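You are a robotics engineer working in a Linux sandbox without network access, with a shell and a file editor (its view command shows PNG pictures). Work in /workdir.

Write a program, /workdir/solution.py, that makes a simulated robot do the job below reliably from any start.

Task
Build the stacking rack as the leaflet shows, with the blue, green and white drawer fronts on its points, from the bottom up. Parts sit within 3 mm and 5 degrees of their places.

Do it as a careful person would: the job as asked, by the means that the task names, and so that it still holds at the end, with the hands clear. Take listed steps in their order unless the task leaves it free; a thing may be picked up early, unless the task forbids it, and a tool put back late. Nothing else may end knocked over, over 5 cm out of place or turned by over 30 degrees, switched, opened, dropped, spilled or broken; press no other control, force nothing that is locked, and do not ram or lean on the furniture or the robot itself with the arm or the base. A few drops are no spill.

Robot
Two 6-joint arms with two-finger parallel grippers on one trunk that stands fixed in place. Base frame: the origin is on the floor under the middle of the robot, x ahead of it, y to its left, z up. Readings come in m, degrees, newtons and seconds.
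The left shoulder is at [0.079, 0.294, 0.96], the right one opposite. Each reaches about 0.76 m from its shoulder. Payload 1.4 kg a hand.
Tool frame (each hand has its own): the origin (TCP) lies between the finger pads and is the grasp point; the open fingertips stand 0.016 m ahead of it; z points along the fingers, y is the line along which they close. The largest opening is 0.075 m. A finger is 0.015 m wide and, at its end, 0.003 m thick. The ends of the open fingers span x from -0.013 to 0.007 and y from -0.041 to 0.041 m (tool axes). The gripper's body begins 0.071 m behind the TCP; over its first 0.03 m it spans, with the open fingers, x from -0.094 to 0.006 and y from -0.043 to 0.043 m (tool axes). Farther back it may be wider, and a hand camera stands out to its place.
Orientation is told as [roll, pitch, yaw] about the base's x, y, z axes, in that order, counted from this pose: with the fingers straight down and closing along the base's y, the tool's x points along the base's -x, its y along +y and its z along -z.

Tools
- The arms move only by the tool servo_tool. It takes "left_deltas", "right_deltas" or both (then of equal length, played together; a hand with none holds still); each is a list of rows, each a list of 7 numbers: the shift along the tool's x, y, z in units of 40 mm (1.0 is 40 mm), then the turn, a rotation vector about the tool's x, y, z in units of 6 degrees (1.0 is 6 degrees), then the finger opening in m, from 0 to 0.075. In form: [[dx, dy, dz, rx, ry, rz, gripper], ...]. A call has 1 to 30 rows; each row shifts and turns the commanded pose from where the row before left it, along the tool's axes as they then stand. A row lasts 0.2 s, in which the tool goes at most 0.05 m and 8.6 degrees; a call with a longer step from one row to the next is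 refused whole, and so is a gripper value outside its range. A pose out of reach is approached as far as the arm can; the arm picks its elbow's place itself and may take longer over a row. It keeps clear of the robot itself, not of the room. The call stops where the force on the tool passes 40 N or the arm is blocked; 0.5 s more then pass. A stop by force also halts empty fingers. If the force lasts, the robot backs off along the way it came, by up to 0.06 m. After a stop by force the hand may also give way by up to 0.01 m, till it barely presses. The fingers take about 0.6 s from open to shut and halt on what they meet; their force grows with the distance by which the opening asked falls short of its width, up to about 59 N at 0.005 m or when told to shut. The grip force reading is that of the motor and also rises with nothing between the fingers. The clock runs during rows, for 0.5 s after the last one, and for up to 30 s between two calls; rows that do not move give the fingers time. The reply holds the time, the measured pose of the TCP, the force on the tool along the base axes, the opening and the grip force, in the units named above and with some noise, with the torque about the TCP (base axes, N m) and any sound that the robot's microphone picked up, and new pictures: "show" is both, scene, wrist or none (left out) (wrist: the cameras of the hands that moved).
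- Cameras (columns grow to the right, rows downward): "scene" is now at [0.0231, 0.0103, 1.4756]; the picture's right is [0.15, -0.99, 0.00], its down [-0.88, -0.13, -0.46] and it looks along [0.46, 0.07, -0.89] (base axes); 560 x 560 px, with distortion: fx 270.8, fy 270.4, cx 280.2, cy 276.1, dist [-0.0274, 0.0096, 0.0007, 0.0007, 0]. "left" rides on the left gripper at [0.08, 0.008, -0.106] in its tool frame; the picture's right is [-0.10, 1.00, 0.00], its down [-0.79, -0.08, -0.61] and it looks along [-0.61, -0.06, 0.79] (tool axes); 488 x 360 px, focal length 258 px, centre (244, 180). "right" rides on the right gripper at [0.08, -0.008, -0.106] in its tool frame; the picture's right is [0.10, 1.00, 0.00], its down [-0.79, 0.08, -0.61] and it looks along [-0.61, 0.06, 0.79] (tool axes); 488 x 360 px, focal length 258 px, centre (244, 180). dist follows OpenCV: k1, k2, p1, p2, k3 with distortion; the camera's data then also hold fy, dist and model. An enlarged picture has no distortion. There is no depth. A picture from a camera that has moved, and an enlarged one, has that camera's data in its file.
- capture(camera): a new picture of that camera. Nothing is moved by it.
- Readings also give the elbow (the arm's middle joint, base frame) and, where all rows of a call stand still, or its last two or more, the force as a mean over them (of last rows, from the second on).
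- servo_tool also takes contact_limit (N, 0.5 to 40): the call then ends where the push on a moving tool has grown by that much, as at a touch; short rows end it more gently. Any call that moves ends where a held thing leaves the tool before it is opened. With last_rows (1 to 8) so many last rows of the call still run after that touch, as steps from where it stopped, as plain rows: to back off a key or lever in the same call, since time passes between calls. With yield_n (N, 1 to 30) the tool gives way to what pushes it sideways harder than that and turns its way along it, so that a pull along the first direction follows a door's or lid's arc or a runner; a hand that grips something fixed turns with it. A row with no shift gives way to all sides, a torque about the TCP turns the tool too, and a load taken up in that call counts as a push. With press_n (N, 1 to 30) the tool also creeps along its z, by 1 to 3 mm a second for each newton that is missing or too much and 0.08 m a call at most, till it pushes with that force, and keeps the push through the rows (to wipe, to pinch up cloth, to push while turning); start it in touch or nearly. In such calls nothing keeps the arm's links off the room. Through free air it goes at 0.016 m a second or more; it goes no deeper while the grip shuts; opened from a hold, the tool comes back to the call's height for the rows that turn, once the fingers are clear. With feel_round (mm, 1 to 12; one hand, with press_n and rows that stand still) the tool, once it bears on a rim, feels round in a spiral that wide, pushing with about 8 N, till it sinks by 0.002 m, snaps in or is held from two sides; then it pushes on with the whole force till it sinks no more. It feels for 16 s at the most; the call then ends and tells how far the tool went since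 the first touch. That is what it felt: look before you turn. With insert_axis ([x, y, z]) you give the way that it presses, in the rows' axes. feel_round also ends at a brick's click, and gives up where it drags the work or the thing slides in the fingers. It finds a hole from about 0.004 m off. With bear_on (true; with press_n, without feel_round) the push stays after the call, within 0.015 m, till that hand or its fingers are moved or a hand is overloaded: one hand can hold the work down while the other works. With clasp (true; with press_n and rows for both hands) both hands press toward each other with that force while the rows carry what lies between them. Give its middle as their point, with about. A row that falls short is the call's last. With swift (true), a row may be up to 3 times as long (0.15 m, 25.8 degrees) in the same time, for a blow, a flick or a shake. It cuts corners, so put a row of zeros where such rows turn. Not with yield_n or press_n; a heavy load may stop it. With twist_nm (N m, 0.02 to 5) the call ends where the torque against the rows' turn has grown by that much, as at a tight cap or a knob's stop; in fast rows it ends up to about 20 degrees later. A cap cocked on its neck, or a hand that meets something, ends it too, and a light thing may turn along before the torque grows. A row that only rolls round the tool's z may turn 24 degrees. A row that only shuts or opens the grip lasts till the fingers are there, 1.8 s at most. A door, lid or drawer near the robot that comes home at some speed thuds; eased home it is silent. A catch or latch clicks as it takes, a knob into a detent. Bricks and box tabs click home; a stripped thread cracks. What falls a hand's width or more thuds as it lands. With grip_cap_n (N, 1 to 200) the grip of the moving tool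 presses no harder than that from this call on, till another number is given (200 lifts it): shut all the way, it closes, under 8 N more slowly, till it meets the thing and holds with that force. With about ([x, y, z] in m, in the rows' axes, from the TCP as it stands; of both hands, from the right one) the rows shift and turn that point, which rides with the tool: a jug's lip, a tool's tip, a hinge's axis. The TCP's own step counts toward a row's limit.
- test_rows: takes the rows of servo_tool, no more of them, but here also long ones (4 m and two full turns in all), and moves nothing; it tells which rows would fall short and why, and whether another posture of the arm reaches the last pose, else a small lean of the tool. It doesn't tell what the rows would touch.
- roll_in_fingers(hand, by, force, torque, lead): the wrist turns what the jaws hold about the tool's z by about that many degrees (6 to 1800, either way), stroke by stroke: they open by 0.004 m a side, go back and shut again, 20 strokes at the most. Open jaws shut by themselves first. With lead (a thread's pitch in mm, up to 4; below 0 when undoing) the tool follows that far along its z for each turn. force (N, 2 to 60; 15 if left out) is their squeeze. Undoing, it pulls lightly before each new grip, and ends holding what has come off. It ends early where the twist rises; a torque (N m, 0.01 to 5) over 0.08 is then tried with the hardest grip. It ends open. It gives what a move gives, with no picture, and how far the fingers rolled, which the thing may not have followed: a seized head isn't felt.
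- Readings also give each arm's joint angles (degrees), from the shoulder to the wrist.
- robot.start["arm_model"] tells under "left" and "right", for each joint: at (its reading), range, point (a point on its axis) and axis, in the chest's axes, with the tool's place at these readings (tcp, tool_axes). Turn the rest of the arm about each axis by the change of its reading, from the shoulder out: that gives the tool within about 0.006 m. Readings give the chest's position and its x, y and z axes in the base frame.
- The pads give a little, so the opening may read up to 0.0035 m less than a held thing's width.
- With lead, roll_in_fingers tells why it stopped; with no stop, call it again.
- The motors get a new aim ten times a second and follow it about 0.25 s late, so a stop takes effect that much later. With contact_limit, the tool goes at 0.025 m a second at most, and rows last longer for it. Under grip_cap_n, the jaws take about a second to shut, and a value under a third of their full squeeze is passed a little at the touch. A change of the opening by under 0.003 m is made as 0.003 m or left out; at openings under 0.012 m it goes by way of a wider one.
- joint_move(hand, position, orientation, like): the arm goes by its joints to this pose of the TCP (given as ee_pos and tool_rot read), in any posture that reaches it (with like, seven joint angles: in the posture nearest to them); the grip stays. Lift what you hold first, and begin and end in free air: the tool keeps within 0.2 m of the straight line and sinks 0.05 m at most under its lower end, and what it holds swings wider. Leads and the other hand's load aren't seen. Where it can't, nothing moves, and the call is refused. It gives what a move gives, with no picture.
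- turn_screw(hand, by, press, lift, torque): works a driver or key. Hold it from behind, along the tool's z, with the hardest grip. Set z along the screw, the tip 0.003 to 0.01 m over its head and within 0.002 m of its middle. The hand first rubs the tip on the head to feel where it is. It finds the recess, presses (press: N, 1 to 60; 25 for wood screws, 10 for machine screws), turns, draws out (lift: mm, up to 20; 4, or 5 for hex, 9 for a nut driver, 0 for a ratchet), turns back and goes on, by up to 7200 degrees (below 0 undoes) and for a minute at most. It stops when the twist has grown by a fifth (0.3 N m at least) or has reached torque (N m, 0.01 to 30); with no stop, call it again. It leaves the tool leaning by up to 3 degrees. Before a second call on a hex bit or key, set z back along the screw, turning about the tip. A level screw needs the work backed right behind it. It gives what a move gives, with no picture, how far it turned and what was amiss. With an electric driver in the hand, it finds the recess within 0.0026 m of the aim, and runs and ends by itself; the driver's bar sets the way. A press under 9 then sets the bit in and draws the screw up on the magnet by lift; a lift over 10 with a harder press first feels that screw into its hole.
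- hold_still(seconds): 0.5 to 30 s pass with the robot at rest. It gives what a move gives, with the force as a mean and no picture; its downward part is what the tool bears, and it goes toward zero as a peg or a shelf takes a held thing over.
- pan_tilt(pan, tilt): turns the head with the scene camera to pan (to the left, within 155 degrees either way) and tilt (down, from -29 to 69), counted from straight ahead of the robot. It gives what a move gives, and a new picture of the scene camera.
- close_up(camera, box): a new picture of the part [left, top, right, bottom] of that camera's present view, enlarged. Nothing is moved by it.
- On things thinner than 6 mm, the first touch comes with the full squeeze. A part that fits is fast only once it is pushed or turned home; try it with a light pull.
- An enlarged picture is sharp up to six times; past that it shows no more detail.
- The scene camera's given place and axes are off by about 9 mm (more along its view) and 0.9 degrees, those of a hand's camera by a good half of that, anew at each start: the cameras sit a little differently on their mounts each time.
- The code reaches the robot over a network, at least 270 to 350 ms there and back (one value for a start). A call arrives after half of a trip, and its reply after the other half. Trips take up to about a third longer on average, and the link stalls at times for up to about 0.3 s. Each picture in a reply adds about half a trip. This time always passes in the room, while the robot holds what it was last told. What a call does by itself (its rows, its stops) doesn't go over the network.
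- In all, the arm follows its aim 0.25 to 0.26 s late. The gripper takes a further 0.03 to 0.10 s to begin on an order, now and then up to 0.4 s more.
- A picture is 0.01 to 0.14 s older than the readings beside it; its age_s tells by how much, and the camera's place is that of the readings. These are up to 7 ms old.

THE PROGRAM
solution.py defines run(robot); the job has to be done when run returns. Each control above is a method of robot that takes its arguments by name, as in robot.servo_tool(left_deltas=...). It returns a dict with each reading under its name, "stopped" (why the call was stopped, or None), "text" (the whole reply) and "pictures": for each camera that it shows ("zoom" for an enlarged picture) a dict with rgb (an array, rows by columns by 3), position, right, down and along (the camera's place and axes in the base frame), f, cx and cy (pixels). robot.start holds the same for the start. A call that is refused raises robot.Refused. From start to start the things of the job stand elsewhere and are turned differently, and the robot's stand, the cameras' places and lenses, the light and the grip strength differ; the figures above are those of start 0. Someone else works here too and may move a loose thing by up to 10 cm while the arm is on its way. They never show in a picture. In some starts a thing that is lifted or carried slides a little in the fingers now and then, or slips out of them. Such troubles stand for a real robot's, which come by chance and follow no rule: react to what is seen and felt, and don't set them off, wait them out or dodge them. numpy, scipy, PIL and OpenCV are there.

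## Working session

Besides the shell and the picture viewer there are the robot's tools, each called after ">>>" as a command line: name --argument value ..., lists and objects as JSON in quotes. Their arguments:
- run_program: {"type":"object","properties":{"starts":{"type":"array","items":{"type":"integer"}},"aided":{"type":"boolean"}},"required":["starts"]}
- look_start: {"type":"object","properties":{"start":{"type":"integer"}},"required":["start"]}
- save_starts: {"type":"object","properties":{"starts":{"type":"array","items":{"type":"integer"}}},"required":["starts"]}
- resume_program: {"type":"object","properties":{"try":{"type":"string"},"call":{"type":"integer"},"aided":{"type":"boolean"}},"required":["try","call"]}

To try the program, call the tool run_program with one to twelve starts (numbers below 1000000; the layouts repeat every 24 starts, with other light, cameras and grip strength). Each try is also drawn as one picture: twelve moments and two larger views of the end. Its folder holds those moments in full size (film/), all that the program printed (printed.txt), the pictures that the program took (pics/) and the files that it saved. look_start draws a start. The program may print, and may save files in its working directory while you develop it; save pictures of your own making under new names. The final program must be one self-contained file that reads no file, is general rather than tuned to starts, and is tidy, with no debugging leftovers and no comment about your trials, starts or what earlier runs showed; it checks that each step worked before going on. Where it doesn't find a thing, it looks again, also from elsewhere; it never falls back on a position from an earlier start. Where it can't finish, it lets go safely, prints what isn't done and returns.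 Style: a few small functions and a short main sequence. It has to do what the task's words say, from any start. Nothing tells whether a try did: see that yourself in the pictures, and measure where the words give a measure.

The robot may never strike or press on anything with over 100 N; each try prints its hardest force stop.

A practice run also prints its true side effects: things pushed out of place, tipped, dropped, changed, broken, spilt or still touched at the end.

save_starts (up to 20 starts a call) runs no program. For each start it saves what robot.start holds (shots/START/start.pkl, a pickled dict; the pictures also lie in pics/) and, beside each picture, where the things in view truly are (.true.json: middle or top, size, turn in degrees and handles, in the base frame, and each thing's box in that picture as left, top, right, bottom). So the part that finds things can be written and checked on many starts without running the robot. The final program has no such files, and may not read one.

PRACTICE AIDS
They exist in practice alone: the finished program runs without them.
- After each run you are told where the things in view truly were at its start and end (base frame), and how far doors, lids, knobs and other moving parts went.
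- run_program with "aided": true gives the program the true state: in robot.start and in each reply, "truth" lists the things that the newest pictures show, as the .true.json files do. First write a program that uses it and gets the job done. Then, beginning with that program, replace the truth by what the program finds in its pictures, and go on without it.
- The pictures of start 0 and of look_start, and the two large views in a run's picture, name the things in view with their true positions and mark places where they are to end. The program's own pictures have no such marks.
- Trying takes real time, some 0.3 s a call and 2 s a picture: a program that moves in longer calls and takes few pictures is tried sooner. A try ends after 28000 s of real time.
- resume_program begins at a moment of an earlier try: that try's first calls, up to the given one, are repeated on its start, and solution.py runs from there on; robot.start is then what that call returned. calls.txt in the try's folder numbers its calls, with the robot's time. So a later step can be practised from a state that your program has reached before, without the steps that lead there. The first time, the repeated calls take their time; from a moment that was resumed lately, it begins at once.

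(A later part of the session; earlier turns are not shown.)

```bash
cd /workdir; cat src/j_job.py
```

```text
# ---------------------------------------------------------------- the job

# Postures for learning an arm's errors: turn aside, distance, height, pitch, side tilt, roll.
SIGHTS = [(0, 0.30, 0.24, 0, 0, 0), (-20, 0.38, 0.19, 10, 15, 45), (20, 0.38, 0.19, 10, -15, -45),
          (0, 0.48, 0.17, 25, 0, 0), (0, 0.28, 0.15, 20, 0, 0)]
SURE = 0.7          # the share of a part's edges that has to match for it to be surely in its place
HANDY = 1.2         # the cost of the hardest seat, up to which the base stands well


class Job:
    """Decides what to do next. Each move's method does one thing, and gives True once nothing is left to do."""

    def __init__(self, robot):
        self.robot, self.world, self.head = robot, World(), None
        self.arms = [Arm(robot, self.world, side) for side in ('left', 'right')]
        self.base, self.site = self.world.base, None
        self.groups = leaflet()
        self.steps = list(dict.fromkeys(step for group in self.groups for step in group))
        self.random, self.failed, self.failures, self.sought = np.random.default_rng(0), False, 0, 0

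    # Looking

    def park(self, *but):
        for arm in self.arms:
            if arm not in but and np.abs(arm.q - arm.home).max() > 8 * DEG:
                arm.travel(arm.home)

    def head_view(self):
        self.park()
        picture = mosaic(self.robot, 'scene', (0, 185, 370), (90, 275), 190, 190)
        self.head = self.head or Frame(self.world.belief, None, camera_pose(picture), spread(9, 9, 15, 1, 1, 1))
        return View(picture, self.head)

    def proof(self):
        """The weight of evidence that a find needs; after failures, less will do."""
        return 12 - 3 * self.failures

    def survey(self, latest=()):
        """Checks the loose and the latest fitted parts with the head, and seeks those that are not in their places."""
        world, view = self.world, self.head_view()
        doubts = {part: part.doubt(4 * UNSURE) for part in world.loose() if part.parent is self.base}
        doubts.update({part: part.doubt(RAISED) for part in latest if not part.slides()})
        shares = world.observe(view, doubts=doubts, limit=2)
        if shares.get(self.base, 1) < SURE:
            detect_rack(world, view)
            shares = world.observe(view, doubts=doubts, limit=2)
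        shares.update({part: 0 for part in world.loose() if world.mirage(part.pose())})
        unsure = [part for part in (*world.loose(), *latest) if shares.get(part, 1) < SURE]
        for part in unsure:
            part.found = False
        detect(world, view, self.proof(), rivals=shares)
        for part in unsure:
            part.found = part.found or shares[part] > 0.4
            part.step = part.step if part.found else None
        for part in world.parts:
            part.misses = 0
        if len(world.missing()) > self.sought:
            self.seek()
        self.sought = len(world.missing())

    def sight(self, arm, ahead, distance, height, pitch, tilt=0, roll=0):
        """Takes the hand to a place over the table, and takes a picture there."""
        pose = (shift(*arm.linkage.hub[:2], self.world.table.pose()[2, 3] + height) @ turn(2, ahead)
                @ shift(distance) @ turn(1, np.pi - pitch * DEG) @ turn(0, tilt * DEG) @ turn(2, roll * DEG))
        self.park(arm)
        return approach(arm, pose, 0)

    def prepare(self):
        """Maps the table, and looks at the parts from several postures, which tells the arms' and cameras' errors."""
        world = self.world
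        self.robot.pan_tilt(pan=12, tilt=57)
        view = self.head_view()
        take_stock(world, view, [name for name in LOOKS if name != 'post'])
        if not world.known():
            raise Trouble('no parts are to be seen')
        for _ in range(3):
            map_table(world, view)
            take_stock(world, view, LOOKS)
        for arm in self.arms[::-1]:
            places = np.array([part.pose()[:2, 3] for part in world.known()]) - arm.linkage.hub[:2]
            ahead = bearing((places / norm(places)[:, None] ** 4).sum(0))
            for aside, *posture in SIGHTS:
                with contextlib.suppress(Trouble):
                    arm.look(self.sight(arm, ahead + aside * DEG, *posture), limit=0.7)
        if world.missing():
            self.seek()
            map_table(world, self.head_view())
        return True

    def seek(self):
        """Looks for the missing parts from elsewhere, with the hands' cameras."""
        postures = (0.36, 0.29, -15, 0), (0.46, 0.3, 10, 110), (0.36, 0.29, 15, 0)
        for arm, ahead, (distance, height, pitch, roll) in itertools.product(self.arms, (35, 0, -35), postures):
            if self.world.missing():
                aside, roll = self.random.uniform(-1, 1, 2) * (12, roll)
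                with contextlib.suppress(Trouble):
                    self.sight(arm, (ahead + aside) * DEG, distance, height, pitch, roll=roll)
                    view = View(mosaic(self.robot, arm.side, (0, 240), (0, 130), 248, 183), arm.camera)
                    self.world.observe(view, arm.fingers(), limit=0.7)
                    detect(self.world, view, self.proof(), arm.fingers())

    # Weighing the choices

    def scene(self, part, keep=()):
        """Everything but the part; loose parts can be put aside unless they are to be kept."""
        movable = self.world.loose(part, *keep)
        return Scene(self.world, [other.planned() for other in self.world.known(part, *movable)], movable)

    def rack_pose(self):
        return self.base.pose() if self.site is None else self.site

    def rack(self, last):
        """The rack as it will stand when that step's turn has come."""
        pose, earlier = self.rack_pose(), self.steps[:self.steps.index(last)]
        return [(self.base.shape, pose), *((SHAPES[step.kind], pose @ step.seat) for step in earlier)]

    def last_step(self, part):
        return [step for step in self.steps if step.name == part.name][-1]

    def picks(self, part, scene, grips=None):
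        """The costs of taking the part; after failures they are shuffled a little, so that other ways get tried."""
        costs = grip_costs(self.arms, grips or grips_for(part), part.pose(), scene, taking=True)
        return costs + 0.6 * min(self.failures, 4) * self.random.random(costs.shape)

    def seat_costs(self, step, scene):
        grips, descent = GRIPS[step.kind], step.descent
        return grip_costs(self.arms, grips, shift(z=descent.drop) @ self.rack_pose() @ step.seat, scene,
                          useful=[np.where(grips.blind, np.inf, 0)] * 2, rise=descent.rise, gape=descent.gape)

    def next_use(self, step):
        """How a part for the step will be taken up: the grips, their costs at the seat, and the rack by then."""
        seats = self.seat_costs(step, Scene(self.world, self.rack(step)))
        return GRIPS[step.kind], np.minimum(seats.min(1, keepdims=True), ASIDE + 2), self.rack(step)

    def find_spot(self, part, grips, picks, avoid=NO_BALLS, use=None):
        """The best place on the table for the part: the cost of getting it there and onward, the pose, the hold."""
        next_grips, next_costs, rack = use or self.next_use(self.last_step(part))
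        others = [other.placed() for other in self.world.known(part)]
        now, later = Scene(self.world, others), Scene(self.world, others + rack)

        def onward(spot, scene):
            if spot[2, 2] < 0.5:
                return grip_costs(self.arms, FALLEN[part.kind], spot, scene, taking=True) + RELAY
            return grip_costs(self.arms, next_grips, spot, scene, taking=True) + next_costs

        def costs(spot, tilt, now=None, later=None):
            there = picks + grip_costs(self.arms, grips, spot @ tilt, now, useful=picks.min(1)).min(-2, keepdims=True)
            return there + onward(spot, later).min() if np.isfinite(there.min()) else there

        best = np.inf, None, None
        for let, rest in grips.rests or [(np.eye(4), np.eye(4))]:
            tilt = invert(rest) @ let
            spots, gaps = free_spots(self.world, part.shape, rest, later.fixed, avoid, self.random)
            risks = 3 * np.exp(-gaps / 0.015) + 2 * np.exp(-self.world.inland[cells(spots[:, :3, 3])] / 0.04)
            rough = risks + [costs(spot, tilt).min() for spot in spots]
            for i in np.argsort(rough)[:60]:
                if rough[i] < best[0] - 0.4:
                    hold = Hold(self.arms, grips, costs(spots[i], tilt, now, later) + risks[i])
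                    best = min(best, (hold.cost, spots[i] @ tilt, hold), key=lambda option: option[0])
        return best

    def ways_to_pull(self, rail, scene):
        """Ways in which the rail can be pulled toward an arm: cost, arm, point, way, and the ground that it sweeps."""
        for arm, point in itertools.product(self.arms, np.outer(POINTS, X[:2]) * MM):
            out = (rail.pose() @ shift(*point))[:2, 3] - arm.linkage.hub[:2]
            for aside, length in itertools.product(range(-90, 91, 30), (0.05, 0.1, 0.16)) if norm(out) < 0.85 else ():
                way = -length * turn(2, bearing(out) + aside * DEG)[:3, 0]
                poses = np.array([trail(rail.pose(), point, way, slowness)[2::2] for slowness in (0.11, 0.3)])
                swept = ground(rail.shape, poses.reshape(-1, 4, 4), 10 * MM)
                cost = scene.ground_cost(swept) + 5 * length + abs(aside) / 90
                if np.isfinite(cost):
                    cost += np.mean([min(grip_costs(self.arms, GRIPS['rail'], pose, scene, True).min(), 3 * ASIDE)
                                     for pose in poses[:, -1]])
                    yield cost, arm, point, way, swept

    def plan_pull(self, rail, scene):
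        """The best way to rake a rail into reach with a tie."""
        best = Pull(np.inf)
        if rail.kind != 'rail' or rail.tipped():
            return best
        ways = sorted(self.ways_to_pull(rail, scene), key=lambda option: option[0])
        for tie in (part for part in self.world.loose() if part.kind == 'tie'):
            around = self.scene(tie, [rail])
            picks, relay = self.picks(tie, around, RAKES), self.picks(tie, around).min() + RELAY
            rest = Scene(self.world, scene.placed, [part for part in scene.movable if part is not tie])
            for cost, arm, point, way, swept in ways:
                ahead = bearing((rail.pose() @ shift(*point))[:2, 3] - arm.linkage.hub[:2])
                promising = cost + min(picks.min(), relay) < best.cost
                for heading in ahead + np.array([0, -25, 25]) * DEG if promising else ():
                    ties = shift(*np.outer(way, np.linspace(0, 1, 5))) @ hook_pose(rail.pose(), point, heading)
                    held = place_balls(ties, tie.shape.ground + [0, 0, 0, 3 * MM]).reshape(-1, 4)
                    hooks = grip_costs(self.arms, RAKES, ties, rest)[:, :, :1].max(0)
                    hooks[1 - self.arms.index(arm)] = np.inf
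                    hold = Hold(self.arms, RAKES, hooks + np.minimum(picks, relay) + cost + rest.ground_cost(held))
                    if hold.cost < best.cost:
                        use = None if (hooks + picks).min() <= hooks.min() + relay else (RAKES, hooks, [])
                        space = np.r_[swept, held, hold.space(ties @ hold.turn)]
                        best = Pull(hold.cost, rail, point, heading, way, tie, hold, space, use)
        return best

    def plan_site(self):
        """The best way to pull the base by a pin to where its seats are in easy reach: cost, path, hold, space."""
        start, scene, grips = self.base.pose(), self.scene(self.base), GRIPS['base']
        ways = np.outer(np.geomspace(0.03, 0.3, 10), turn(2, np.arange(0, 360, 15) * DEG)[:, :3, 0]).reshape(-1, 3)
        picks, best = self.picks(self.base, scene), (np.inf,)
        for pin in np.array(PINS) * MM:
            at_pin = np.where(norm((grips.turns[:, None] @ grips.poses)[..., :2, 3] - pin) < MM, picks, np.inf)
            paths = trail(start, pin, ways, 0.22)
            costs = np.array([scene.ground_cost(ground(self.base.shape, path[1:], 14 * MM)) for path in paths]) / 2
            free = np.isfinite(costs)
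            sites = self.site_costs(paths[free, -2:]).max(1)
            costs[free] += 8 * norm(ways[free]) + 2 * sites + 2 * (sites > HANDY)
            for i in np.argsort(costs)[:30]:
                if costs[i] + at_pin.min() < best[0] - 0.2:
                    along = grip_costs(self.arms, grips, paths[i, 2::3], scene, useful=at_pin.min(1)).max(0)
                    hold = Hold(self.arms, grips, costs[i] + at_pin + along)
                    if hold.cost < best[0]:
                        space = np.r_[hold.space(paths[i]), ground(self.base.shape, paths[i, 1:], 14 * MM)]
                        best = hold.cost, paths[i], hold, space
        return best

    def site_costs(self, sites):
        """How awkward the hardest top seat is, for each pose of the base; failing all else, nearer is better."""
        worst = 0
        for step in self.steps[-5:]:
            grips = GRIPS[step.kind]
            easy = np.where((grips.costs < 1.5) & ~grips.blind, 0, np.inf)
            costs = grip_costs(self.arms[:1], grips, sites @ step.seat, useful=[easy], rise=step.descent.above + 8 * MM)
            worst = np.maximum(worst, (costs + grips.costs).min((-3, -2, -1)))
        return np.minimum(worst, 15 * norm(sites[..., :2, 3] - self.arms[0].linkage.hub[:2]))

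    # Moves

    def clear(self, scene, space, keep, avoid=NO_BALLS):
        """Puts aside one of the parts that stand in the space. Gives True if there was none."""
        blockers = scene.blockers(space)
        if blockers:
            part = min(blockers, key=lambda part: self.picks(part, self.scene(part, keep)).min())
            self.put_aside(part, keep, np.r_[avoid, space])
        return not blockers

    def put_aside(self, part, keep=(), avoid=NO_BALLS, use=None):
        scene = self.scene(part, keep)
        picks = self.picks(part, scene)
        if not np.isfinite(picks.min()):
            return self.free([part], keep, avoid)
        cost, spot, hold = self.find_spot(part, grips_for(part), picks, avoid, use)
        if not np.isfinite(cost):
            raise Trouble(f'there is no room to put the {part.name} aside')
        if self.clear(scene, hold.entry_space(part.pose()), (*keep, part), avoid):
            self.park(hold.arm)
            take(hold, part)
            set_down(hold.arm, spot)

    def lay_down(self, arm, avoid=NO_BALLS):
        """Puts what the arm holds on the best free spot."""
        part = arm.held
        row = invert(part.local), np.eye(4)[None], arm.width, arm.width, 0.0, False
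        picks = np.where([[[other is arm]] for other in self.arms], 0, np.inf)
        as_held = Grips(part.kind, len(arm.grips.turns), [row], arm.grips.rests)
        cost, spot, _ = self.find_spot(part, as_held, picks, avoid)
        if not np.isfinite(cost):
            raise Trouble(f'there is no room to put the {part.name} down')
        set_down(arm, spot)

    def free(self, parts, keep=(), avoid=NO_BALLS):
        """Works on one of some parts that cannot be gripped as they lie. On the rack, the front may have to go."""
        plate, group = self.world.plate(), next(group for group in self.groups if not all(map(Step.done, group)))
        if plate.step in group and any(part.parent is self.base for part in parts):
            plate.step = None
            return
        plan = min((self.plan_pull(part, self.scene(part, keep)) for part in parts), key=lambda plan: plan.cost)
        if not np.isfinite(plan.cost):
            raise Trouble(f'a {parts[0].name} is out of reach')
        self.rake(plan, (*keep, plan.rail), avoid)

    def rake(self, plan, keep, avoid):
        """Pulls a rail nearer with a tie for a hook, once the tie lies right and nothing is in the way."""
        arm, tie = plan.hold.arm, plan.tie
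        if plan.use:
            return self.put_aside(tie, keep, np.r_[avoid, plan.space], plan.use)
        if self.clear(self.scene(tie, keep), np.r_[plan.space, plan.hold.entry_space(tie.pose())], (*keep, tie), avoid):
            self.park(arm)
            take(plan.hold, tie)
            tow(arm, plan.rail, plan.point, plan.heading, plan.way)
            self.lay_down(arm, np.r_[avoid, plan.space])
            plan.rail.misses = 2

    def move_base(self):
        """Slides the base to where the arm reaches all of its seats."""
        self.site = None
        if not self.base.found:
            self.seek()
        if not self.base.found:
            raise Trouble('the base is not to be seen')
        if self.site_costs(self.base.pose()) < HANDY + 0.3:
            return True
        plan = self.plan_site()
        if not np.isfinite(plan[0]):
            raise Trouble('the base cannot be brought into reach')
        _, path, hold, space = plan
        self.site = path[-1]
        if self.clear(self.scene(self.base), space, ()):
            self.park(hold.arm)
            drag(hold, self.base, path)

    def last_scene(self, part):
        return Scene(self.world, self.rack(self.last_step(part)))

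    def hemmed(self, part):
        """Whether the rack will make the part hard to grip by the time of its last turn."""
        return grip_costs(self.arms, GRIPS[part.kind], part.pose(), self.last_scene(part), taking=True).min() > TIGHT

    def rescue(self):
        """Moves a part away that the growing rack would cut off."""
        for part in self.world.loose():
            if not part.laid and self.hemmed(part) and self.plan_pull(part, self.last_scene(part)).cost > 2 * ASIDE:
                return self.put_aside(part)
        return True

    def fit(self, group):
        """Works toward the group's next step: its front first, then the farthest."""
        left = [step for step in group if not step.done()]
        if not left:
            return self.inspect(group)
        if any(step.kind == 'front' and step.done() and not self.sits(step) for step in group):
            self.inspect(group[:1])
            return False
        if any(self.settle(part, step) for step in left for part in self.world.loose() if part.name == step.name):
            return False
        far = {step: norm((self.base.pose() @ step.seat)[:2, 3] - self.arms[0].linkage.hub[:2]) for step in left}
        step = max(left, key=lambda step: (step.kind == 'front', far[step]))
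        strays = [part for part in self.world.loose() if part.parent is self.base or part.tipped()]
        for part in strays:
            if part.name != step.name:
                return self.put_aside(part)
        stock = strays or [part for part in self.world.loose() if part.name == step.name]
        if not stock:
            self.seek()
            raise Trouble(f'a {step.name} was not to be seen')
        return self.fetch(step, stock)

    def option(self, step, part):
        """What it costs to use the part for the step: the cost, the part, its scene, two holds, and the mere pick."""
        grips, scene = GRIPS[step.kind], self.scene(part)
        picks, seats = self.picks(part, scene, grips), self.seat_costs(step, scene)
        if not np.isfinite(seats.min()):
            raise Trouble(f'the seat for a {step.name} is out of reach')
        hold = Hold(self.arms, grips, picks + seats.min(1, keepdims=True))
        pick = (self.picks(part, scene) if part.tipped() else picks).min()
        cost = min(hold.cost, pick + RELAY) - 2 * self.hemmed(part)
        return cost, part, scene, hold, Hold(self.arms, grips, hold.only(seats)), pick

    def fetch(self, step, stock):
        """Brings the handiest part of the stock to the step's seat, or does what has to come before that."""
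        options = [self.option(step, part) for part in stock]
        cost, part, scene, hold, seated, pick = min(options, key=lambda option: option[0])
        if not np.isfinite(cost):
            return self.free(stock)
        if hold.cost > pick + RELAY:
            return self.put_aside(part, use=self.next_use(step))
        seat = shift(z=step.descent.drop) @ self.base.pose() @ step.seat
        space = np.r_[hold.entry_space(part.pose()), seated.space(seat, step.descent.gape),
                      ground(part.shape, seat[None], 0)]
        if self.clear(scene, space, (part,)):
            self.park(hold.arm)
            take(hold, part)
            self.mount(hold.arm, step)

    def mount(self, arm, step):
        """Puts the held part on the rack."""
        part = arm.held
        descent = DESCENTS['covered'] if self.world.covered(part) else step.descent
        self.world.belief.loosen(self.base, spread(0.4, 0.4, 0, 0, 0, 0.15))
        release(arm, self.base, put(arm, self.base, step.seat, descent), descent)
        step.tries, step.presses = step.tries + 1, 0
        if not self.accept(part, step):
            raise Trouble(f'the {part.name} does not sit right')
        self.failures = 0

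    def nearest_seat(self, part, step):
        seats = self.base.pose() @ step.seat @ GRIPS[step.kind].turns
        return seats[norm((seats - part.pose())[:, :3, 0]).argmin()]

    def accept(self, part, step):
        """Counts the part as fitted if it sits right."""
        seat = self.nearest_seat(part, step)
        aside, height = misfit(part, seat)
        if aside < 5 * MM and -6 * MM < height < 2.5 * MM and not part.tipped():
            step.part, part.step = part, step
            if step.descent.pinned:
                part.attach(self.base, seat, PINNED, seat)
        return step.done()

    def settle(self, part, step):
        """Attends to a loose part on the step's pins that sits right after all or needs a push. Gives True if so."""
        if not (step.descent.pinned and part.parent is self.base and not step.done()):
            return False
        if self.accept(part, step):
            return True
        seat = self.nearest_seat(part, step)
        aside, height = misfit(part, seat)
        if part.kind == 'post' or step.presses > 1 or aside > 3 * MM or not 0 < height < step.descent.above - 8 * MM:
            return False
        hold = Hold(self.arms, PRESSES, self.picks(part, self.scene(part, self.world.parts), PRESSES))
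        step.presses += 1
        if np.isfinite(hold.cost):
            self.park(hold.arm)
            press(hold, part, seat)
        return True

    def sits(self, step):
        """Whether the step's part is measured to be in its seat; the demand is eased with each try, and under rails."""
        if not step.done():
            return False
        eased = 0.3 * step.tries + self.world.covered(step.part)
        return step.offset() < (2 + step.tries if step.descent.pinned else min(1.5 + eased, 2.7)) * MM

    def inspect(self, group):
        """Measures the group's parts with the head. One that is off its seat counts as loose again."""
        for step in group:
            self.world.belief.loosen(step.part, RESTING * (step.kind == 'front'))
        self.survey([step.part for step in group])
        for step in group:
            if not self.sits(step):
                step.part.step, step.tries = None, step.tries + step.descent.pinned
        return all(step.done() for step in group)

    def recover(self):
        """Frees the hands after a move that failed."""
        for arm in self.arms:
            if arm.held:
                arm.grip(0.0)
            if arm.held and arm.width < 5 * MM:
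                arm.held.attach(self.world.table, arm.held.pose(), UNPLACED, np.eye(4))
                arm.held.found, arm.held = False, None
            if arm.held and self.world.covered(arm.held):
                let_go(arm)
            if np.abs(arm.q - arm.home).max() > 8 * DEG:
                arm.rise(0.04)
            if arm.held:
                self.lay_down(arm)

    def repeat(self, move, *arguments):
        """Makes the move until nothing is left for it to do; after a failure it frees the hands and looks again."""
        self.failures = 0
        for _ in range(40):
            try:
                if self.failed:
                    self.recover()
                if self.head and (self.failed or any(part.lost() for part in self.world.parts)):
                    self.survey()
                self.failed = False
                if move(*arguments):
                    return
            except (Trouble, self.robot.Refused) as trouble:
                print(f'Trouble: {trouble}.')
                self.failed, self.failures = True, self.failures + 1
                if self.failures > 10:
                    break
        raise Trouble('the work makes no headway')

    def build(self):
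        if not any(step.done() for step in self.steps):
            self.repeat(self.move_base)
        for group in self.groups:
            if not all(step.done() for step in group):
                if group is not self.groups[0]:
                    with contextlib.suppress(Trouble):
                        self.repeat(self.rescue)
                self.repeat(self.fit, group)

    def finish(self):
        """Frees the hands, draws them back, and tells what is not done."""
        if any(arm.held for arm in self.arms):
            with contextlib.suppress(Trouble, self.robot.Refused):
                self.recover()
        with contextlib.suppress(Trouble, self.robot.Refused):
            for arm in self.arms:
                if arm.held:
                    let_go(arm)
            self.park()
        left = [step.name for step in self.steps if not step.done()]
        print('Not fitted: ' + ', '.join(left) + '.' if left else 'The rack is built.')


def run(robot):
    job = Job(robot)
    try:
        job.repeat(job.prepare)
        job.build()
    except Trouble as trouble:
        print(f'Giving up: {trouble}.')
    finally:
        job.finish()
```

```bash
cd /workdir; cat src/i_hands.py
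```

```text
# ---------------------------------------------------------------- taking and putting

NUDGED = spread(6, 6, 0.2, 0.1, 0.1, 4)
SLID = spread(6, 1.5, 6, 2, 7, 3)
RESTING = spread(1.5, 1.5, 0.1, 0.05, 0.05, 1.5)
UNSURE = spread(1, 1, 3, 1.5, 1.5, 0.7)
RAISED = spread(0.5, 0.5, 6, 2, 2, 0.3)
PINNED = spread(0.35, 0.35, 0.2, 0.15, 0.15, 0.2)
DRAGGED = spread(12, 12, 0.1, 0.05, 0.05, 8)

# Ahead, aside and up: where to aim try by try.
FEELERS = np.array([[0, 0, 0], [0, 0, 0], [2.5, 0, 0], [0, 2, 0], [0, -2, 0], [-2.5, 0, 0]]) * MM
# A search for pins: circles that shrink, with a wag about the upright axis.
SPIRAL = np.array([shift(*turn(2, i * 45 * DEG)[:3, 0] * size * 6.5 * MM)
                   @ turn(2, np.sin(i * 72 * DEG) * size * 2.5 * DEG) for i, size in enumerate(np.linspace(1, 0, 21))])
HOOKING = 20 * MM   # how far under its place a hook is aimed, so that it stays on


def approach(arm, tool, height, opening=None):
    """Travels to a place well above the tool pose, and takes a picture there."""
    arm.travel(arm.nearest(shift(z=height) @ tool), opening)
    return arm.picture()


def withdraw(arm, height):
    """Goes straight up, and takes a picture there."""
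    arm.rise(height)
    return arm.picture()


def check_place(arm, reply, part, doubt=NUDGED, anyhow=False):
    """Looks at a part that is not held, and at everything else in sight. With anyhow, it may lie on any face."""
    share = arm.look(reply, {part: part.doubt(doubt)}).get(part, 0)
    if anyhow and lies_otherwise(arm.world, arm.view(reply), part, share, arm.fingers()):
        raise Trouble(f'the {part.name} lies otherwise than it seemed')
    if share < 0.5:
        part.misses += 2
        arm.world.vacant += [part.pose()] * part.slides()
        raise Trouble(f'the {part.name} is not where it was expected')


def check_hold(arm, reply, target=None):
    """Looks at the held part, which may have slid, and at what it is to go onto. The table takes it unseen."""
    part, world = arm.held, arm.world
    world.belief.loosen(part, part.carry(spread(0.4, 0.1, 0.4, 0.1, 0.3, 0.15), arm.pose()))
    shares = arm.look(reply, {part: part.carry(SLID, arm.pose())})
    if arm.width < 3 * MM or (shares.get(part, 1) < 0.45 and target is not world.table):
        raise Trouble(f'the {part.name} has slipped')
    below = [share for other, share in shares.items() if target in (other, other.parent)]
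    if isinstance(target, Part) and below and np.mean(below) < 0.5:
        target.misses += 2
        raise Trouble(f'the {target.name} is not where it was expected')
    if target is world.base and shares.get(world.plate(), 1) < 0.45:
        raise Trouble(f'the {world.plate().name} has been shifted')


def reach_for(hold, part, opening, tolerance=1.8 * MM):
    """Brings the fingers down to the hold's entry pose on the part."""
    def entry():
        return part.pose() @ hold.entry

    def miss():
        way = (arm.pose() - entry())[:3, 3]
        return norm(np.cross(way, up)), way @ up

    arm, up = hold.arm, -entry()[:3, 2] if hold.grips.rests else Z
    doubt = LEANING if part.parent is arm.world.base else NUDGED
    check_place(arm, approach(arm, entry(), 0.07, opening), part, doubt, anyhow=True)
    for learning in (1.0, 0.6, 0.5, 0.5):
        check_place(arm, arm.hover(shift(*0.022 * up) @ entry(), learning), part)
        if miss()[0] < tolerance and abs(miss()[1] - 0.022) < 3 * MM:
            break
    if miss()[0] > GAPE / 2:
        raise Trouble(f'the fingers cannot be brought to the {part.name}')
    arm.plumb(entry(), 0.022, 0, 6 * MM, up=up)
    if miss()[1] > 1.5 * MM:
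        arm.plumb(entry(), 0, -min(miss()[1], 5 * MM), 0.01, up=up)


def clasp(hold, part):
    """Shuts the fingers on the part. Gives its pose in the tool's axes."""
    arm = hold.arm
    reach_for(hold, part, hold.span + GAPE)
    sits = invert(arm.pose()) @ part.pose() @ hold.entry @ invert(hold.pose)
    sits[1, 3] = invert(hold.pose)[1, 3]
    arm.grip(0.0)
    if not hold.width - 5 * MM < arm.width < hold.width + 3 * MM:
        arm.grip(hold.span + GAPE)
        raise Trouble(f'the fingers missed the {part.name}')
    return sits


def take(hold, part):
    """Grips the part, lifts it, and checks how it sits in the fingers."""
    arm, sits = hold.arm, clasp(hold, part)
    part.attach(arm, arm.pose() @ sits, spread(2, 0.7, 2, 1, 1.5, 1.5), arm.pose())
    arm.held, arm.grips = part, hold.grips
    check_hold(arm, withdraw(arm, 0.015 if arm.world.covered(part) else 0.04))


def misfit(part, seat):
    """How far the part's ends are from the seat: sideways, and in height."""
    misses = part.ends(part.pose()) - part.ends(seat)
    return norm(misses[:, :2]).max(), misses[:, 2].max()


def best_turn(arm, seat, descent):
    """Of the held part's equal poses at the seat, the one that suits the arm best."""
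    part, world = arm.held, arm.world
    turns = GRIPS[part.kind].turns
    tools = shift(z=descent.drop) @ seat @ turns @ invert(part.local)
    q = arm.joints(tools)
    room = np.minimum(arm.room(q), arm.room(arm.joints(shift(z=descent.above - descent.drop) @ tools)) + 2 * DEG)
    costs = np.where(room > -2 * DEG, np.exp(-np.maximum(room, -2 * DEG) / (4 * DEG)) * 2, np.inf)
    gaps = world.clearance(arm.balls(q, arm.width + descent.gape), Solids(map(Part.planned, world.known(part))))
    costs += np.where(gaps.min(1) > -2.5 * MM, np.exp(-np.maximum(gaps, 0) / (6 * MM)).mean(1) * 30, np.inf)
    costs[((seat @ turns)[..., 0] @ part.pose()[:, 0] < 0) & world.covered(part)] = np.inf
    if not np.isfinite(costs.min()):
        raise Trouble(f'the {part.name} cannot be brought to its place as it is held')
    return turns[costs.argmin()]


def line_up(arm, frame, seat, descent):
    """Holds the part right above the seat, by sight."""
    for learning in (1.0, 0.6, 0.5, 0.4, 0.4, 0.4):
        goal = frame.pose() @ seat @ invert(arm.held.local)
        check_hold(arm, arm.hover(shift(z=descent.above) @ goal, learning), frame)
        aside, height = misfit(arm.held, frame.pose() @ seat)
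        if aside < descent.tolerance and abs(height - descent.above) < 3 * MM:
            return
    if aside > descent.tolerance + 4 * MM:
        raise Trouble(f'the {arm.held.name} cannot be lined up')


def sink(arm, frame, aim, seat, descent):
    """Goes down to the aim, and tells whether the part has arrived.

    One with two holes first bears lightly on its pins, and is circled there till they slip in.
    """
    def under(limit):
        aside, height = misfit(arm.held, frame.pose() @ seat)
        return aside < descent.slack and height < limit

    def lower(start, end):
        check_hold(arm, arm.plumb(place @ hand, start, end, 3 * MM, show=True), frame)

    place, hand, end = frame.pose() @ aim, invert(arm.held.local), descent.drop - descent.push
    touch, entered = descent.threading or (end, descent.limit)
    lower(descent.above, touch)
    centre = touch * Z
    for _ in range(4 * bool(descent.threading)):
        if not under(entered):
            centre -= 0.6 * (arm.held.pose() - frame.pose() @ aim)[:3, 3] * (X + Y) + 1.5 * MM * Z
            check_hold(arm, arm.drive(arm.joints(shift(*centre) @ place @ SPIRAL @ hand), show=True), frame)
    if touch > end and under(entered):
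        lower(touch, end)
    return under(descent.limit)


def put(arm, frame, seat, descent):
    """Lowers the held part onto a seat that is given in the frame's axes. Gives the seat as it was met.

    Before each try a rail or tie is held off to the outside, where the camera can see the pins.
    """
    part = arm.held
    seat = seat @ best_turn(arm, frame.pose() @ seat, descent)
    outside = shift(*0.025 * unit(seat[:3, 3] * (X + Y)) * (descent.pinned and part.kind != 'post'))
    for feeler in FEELERS * descent.pinned:
        check_hold(arm, approach(arm, frame.pose() @ outside @ seat @ invert(part.local), descent.sight), frame)
        aim = shift(*arm.level_axes() @ feeler @ frame.pose()[:3, :3]) @ seat
        line_up(arm, frame, aim, descent)
        if sink(arm, frame, aim, seat, descent):
            return seat
        check_hold(arm, withdraw(arm, descent.above - misfit(part, frame.pose() @ seat)[1] + 0.01), frame)
        arm.world.belief.loosen(frame, spread(1, 1, 0, 0, 0, 0.5) * isinstance(frame, Part))
    raise Trouble(f'the {part.name} does not go home')


def release(arm, frame, seat, descent):
    """Opens the fingers, draws them up, and looks for the part at the seat. One that had fallen is sought anew."""
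    part = arm.held
    cov, doubt = (RAISED, 4 * UNSURE) if descent.pinned else (RESTING, 4 * RESTING)
    arm.grip(arm.width + max(descent.gape + 2 * MM, 3.5 * MM))
    arm.held = None
    part.attach(frame, frame.pose() @ seat, cov, upright(frame.pose() @ seat))
    if arm.grips.rests:
        part.found = False
        arm.rise(0.028, -arm.pose()[:3, 2])
        arm.rise(0.04)
    else:
        check_place(arm, withdraw(arm, 0.055), part, doubt)


def set_down(arm, spot):
    """Puts the held part on the table."""
    table, descent = arm.world.table, DESCENTS['table']
    arm.held.laid = True
    release(arm, table, put(arm, table, invert(table.pose()) @ spot, descent), descent)


def let_go(arm):
    """Lowers the held part onto whatever is under it, and opens the fingers."""
    part = arm.held
    points = apply(shift(z=-np.arange(0, 0.4, 4 * MM)) @ part.pose(), part.shape.edges[:, :3])
    gaps = np.minimum(points[..., 2] - arm.world.table.pose()[2, 3], arm.world.solids(part).distance(points, 0.07))
    depths = np.arange((gaps.min(1) < 0).argmax() + 1) * 4 * MM
    with contextlib.suppress(Trouble):
        arm.drive(arm.nearest(shift(z=-depths) @ arm.pose()))
    arm.grip(arm.width + GAPE)
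    part.attach(arm.world.base, part.pose(), LEANING / 4, upright(part.pose()))
    arm.held = None
    arm.rise(0.055)


def press(hold, part, seat):
    """Pushes a part that hangs on its pins down to the seat, with shut fingers."""
    arm = hold.arm
    reach_for(hold, part, 0.0)
    arm.plumb(part.pose() @ hold.entry, 0, -misfit(part, seat)[1] - 12 * MM, 4 * MM)
    part.attach(part.parent, seat, RAISED, seat)
    arm.rise(0.01)
    check_place(arm, withdraw(arm, 0.055), part, 4 * UNSURE)


def drag(hold, part, poses):
    """Slides the part over the table. The joints give under the load, so the aim leads by as much."""
    arm, table = hold.arm, hold.arm.world.table
    tools = poses @ invert(poses[0]) @ part.pose()
    sits = clasp(hold, part)
    way = arm.joints(tools @ invert(sits))
    count = 1 + int(norm((poses[-1] - poses[0])[:3, 3]) / 0.05)
    path = np.concatenate([way[:1], *(np.linspace(a, b, count + 1)[1:] for a, b in zip(way, way[1:])), way[[-1, -1]]])
    try:
        for a, b in zip(path, path[1:]):
            arm.drive(np.linspace(a, b, 3)[1:])
            arm.lag *= 0.93
            arm.learn(arm.pose(b), 0.7, (0.06, 8 * DEG))
    finally:
        arm.lag = np.zeros(6)
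        arm.drive([arm.q])
        pose = arm.world.levelled(arm.pose() @ sits)
        part.attach(table, pose, DRAGGED, pose)
        arm.grip(hold.span + 2 * GAPE)
    arm.rise(0.1)
    part.misses = 2


def tow(arm, rail, point, heading, way):
    """Hooks the held tie over one of the rail's points, bears down on it, and pulls the rail along the way."""
    hook = put(arm, rail, invert(rail.pose()) @ hook_pose(rail.pose(), point, heading), DESCENTS['hook'])
    tool, end = rail.pose() @ hook @ invert(arm.held.local), trail(rail.pose(), point, way, 0.16)[-1]
    arm.drive(arm.joints(shift(z=-np.linspace(0.25, 1, 4) * HOOKING) @ tool))
    along = np.outer(np.linspace(0, 1, 2 + int(norm(way) / (6 * MM))), way)
    arm.drive(arm.joints(shift(*(along - HOOKING * Z).T) @ tool))
    rail.attach(arm.world.table, end, spread(4, 4, 0.1, 0.05, 0.05, 15), upright(end @ shift(*point)))
    arm.rise(0.055)
```

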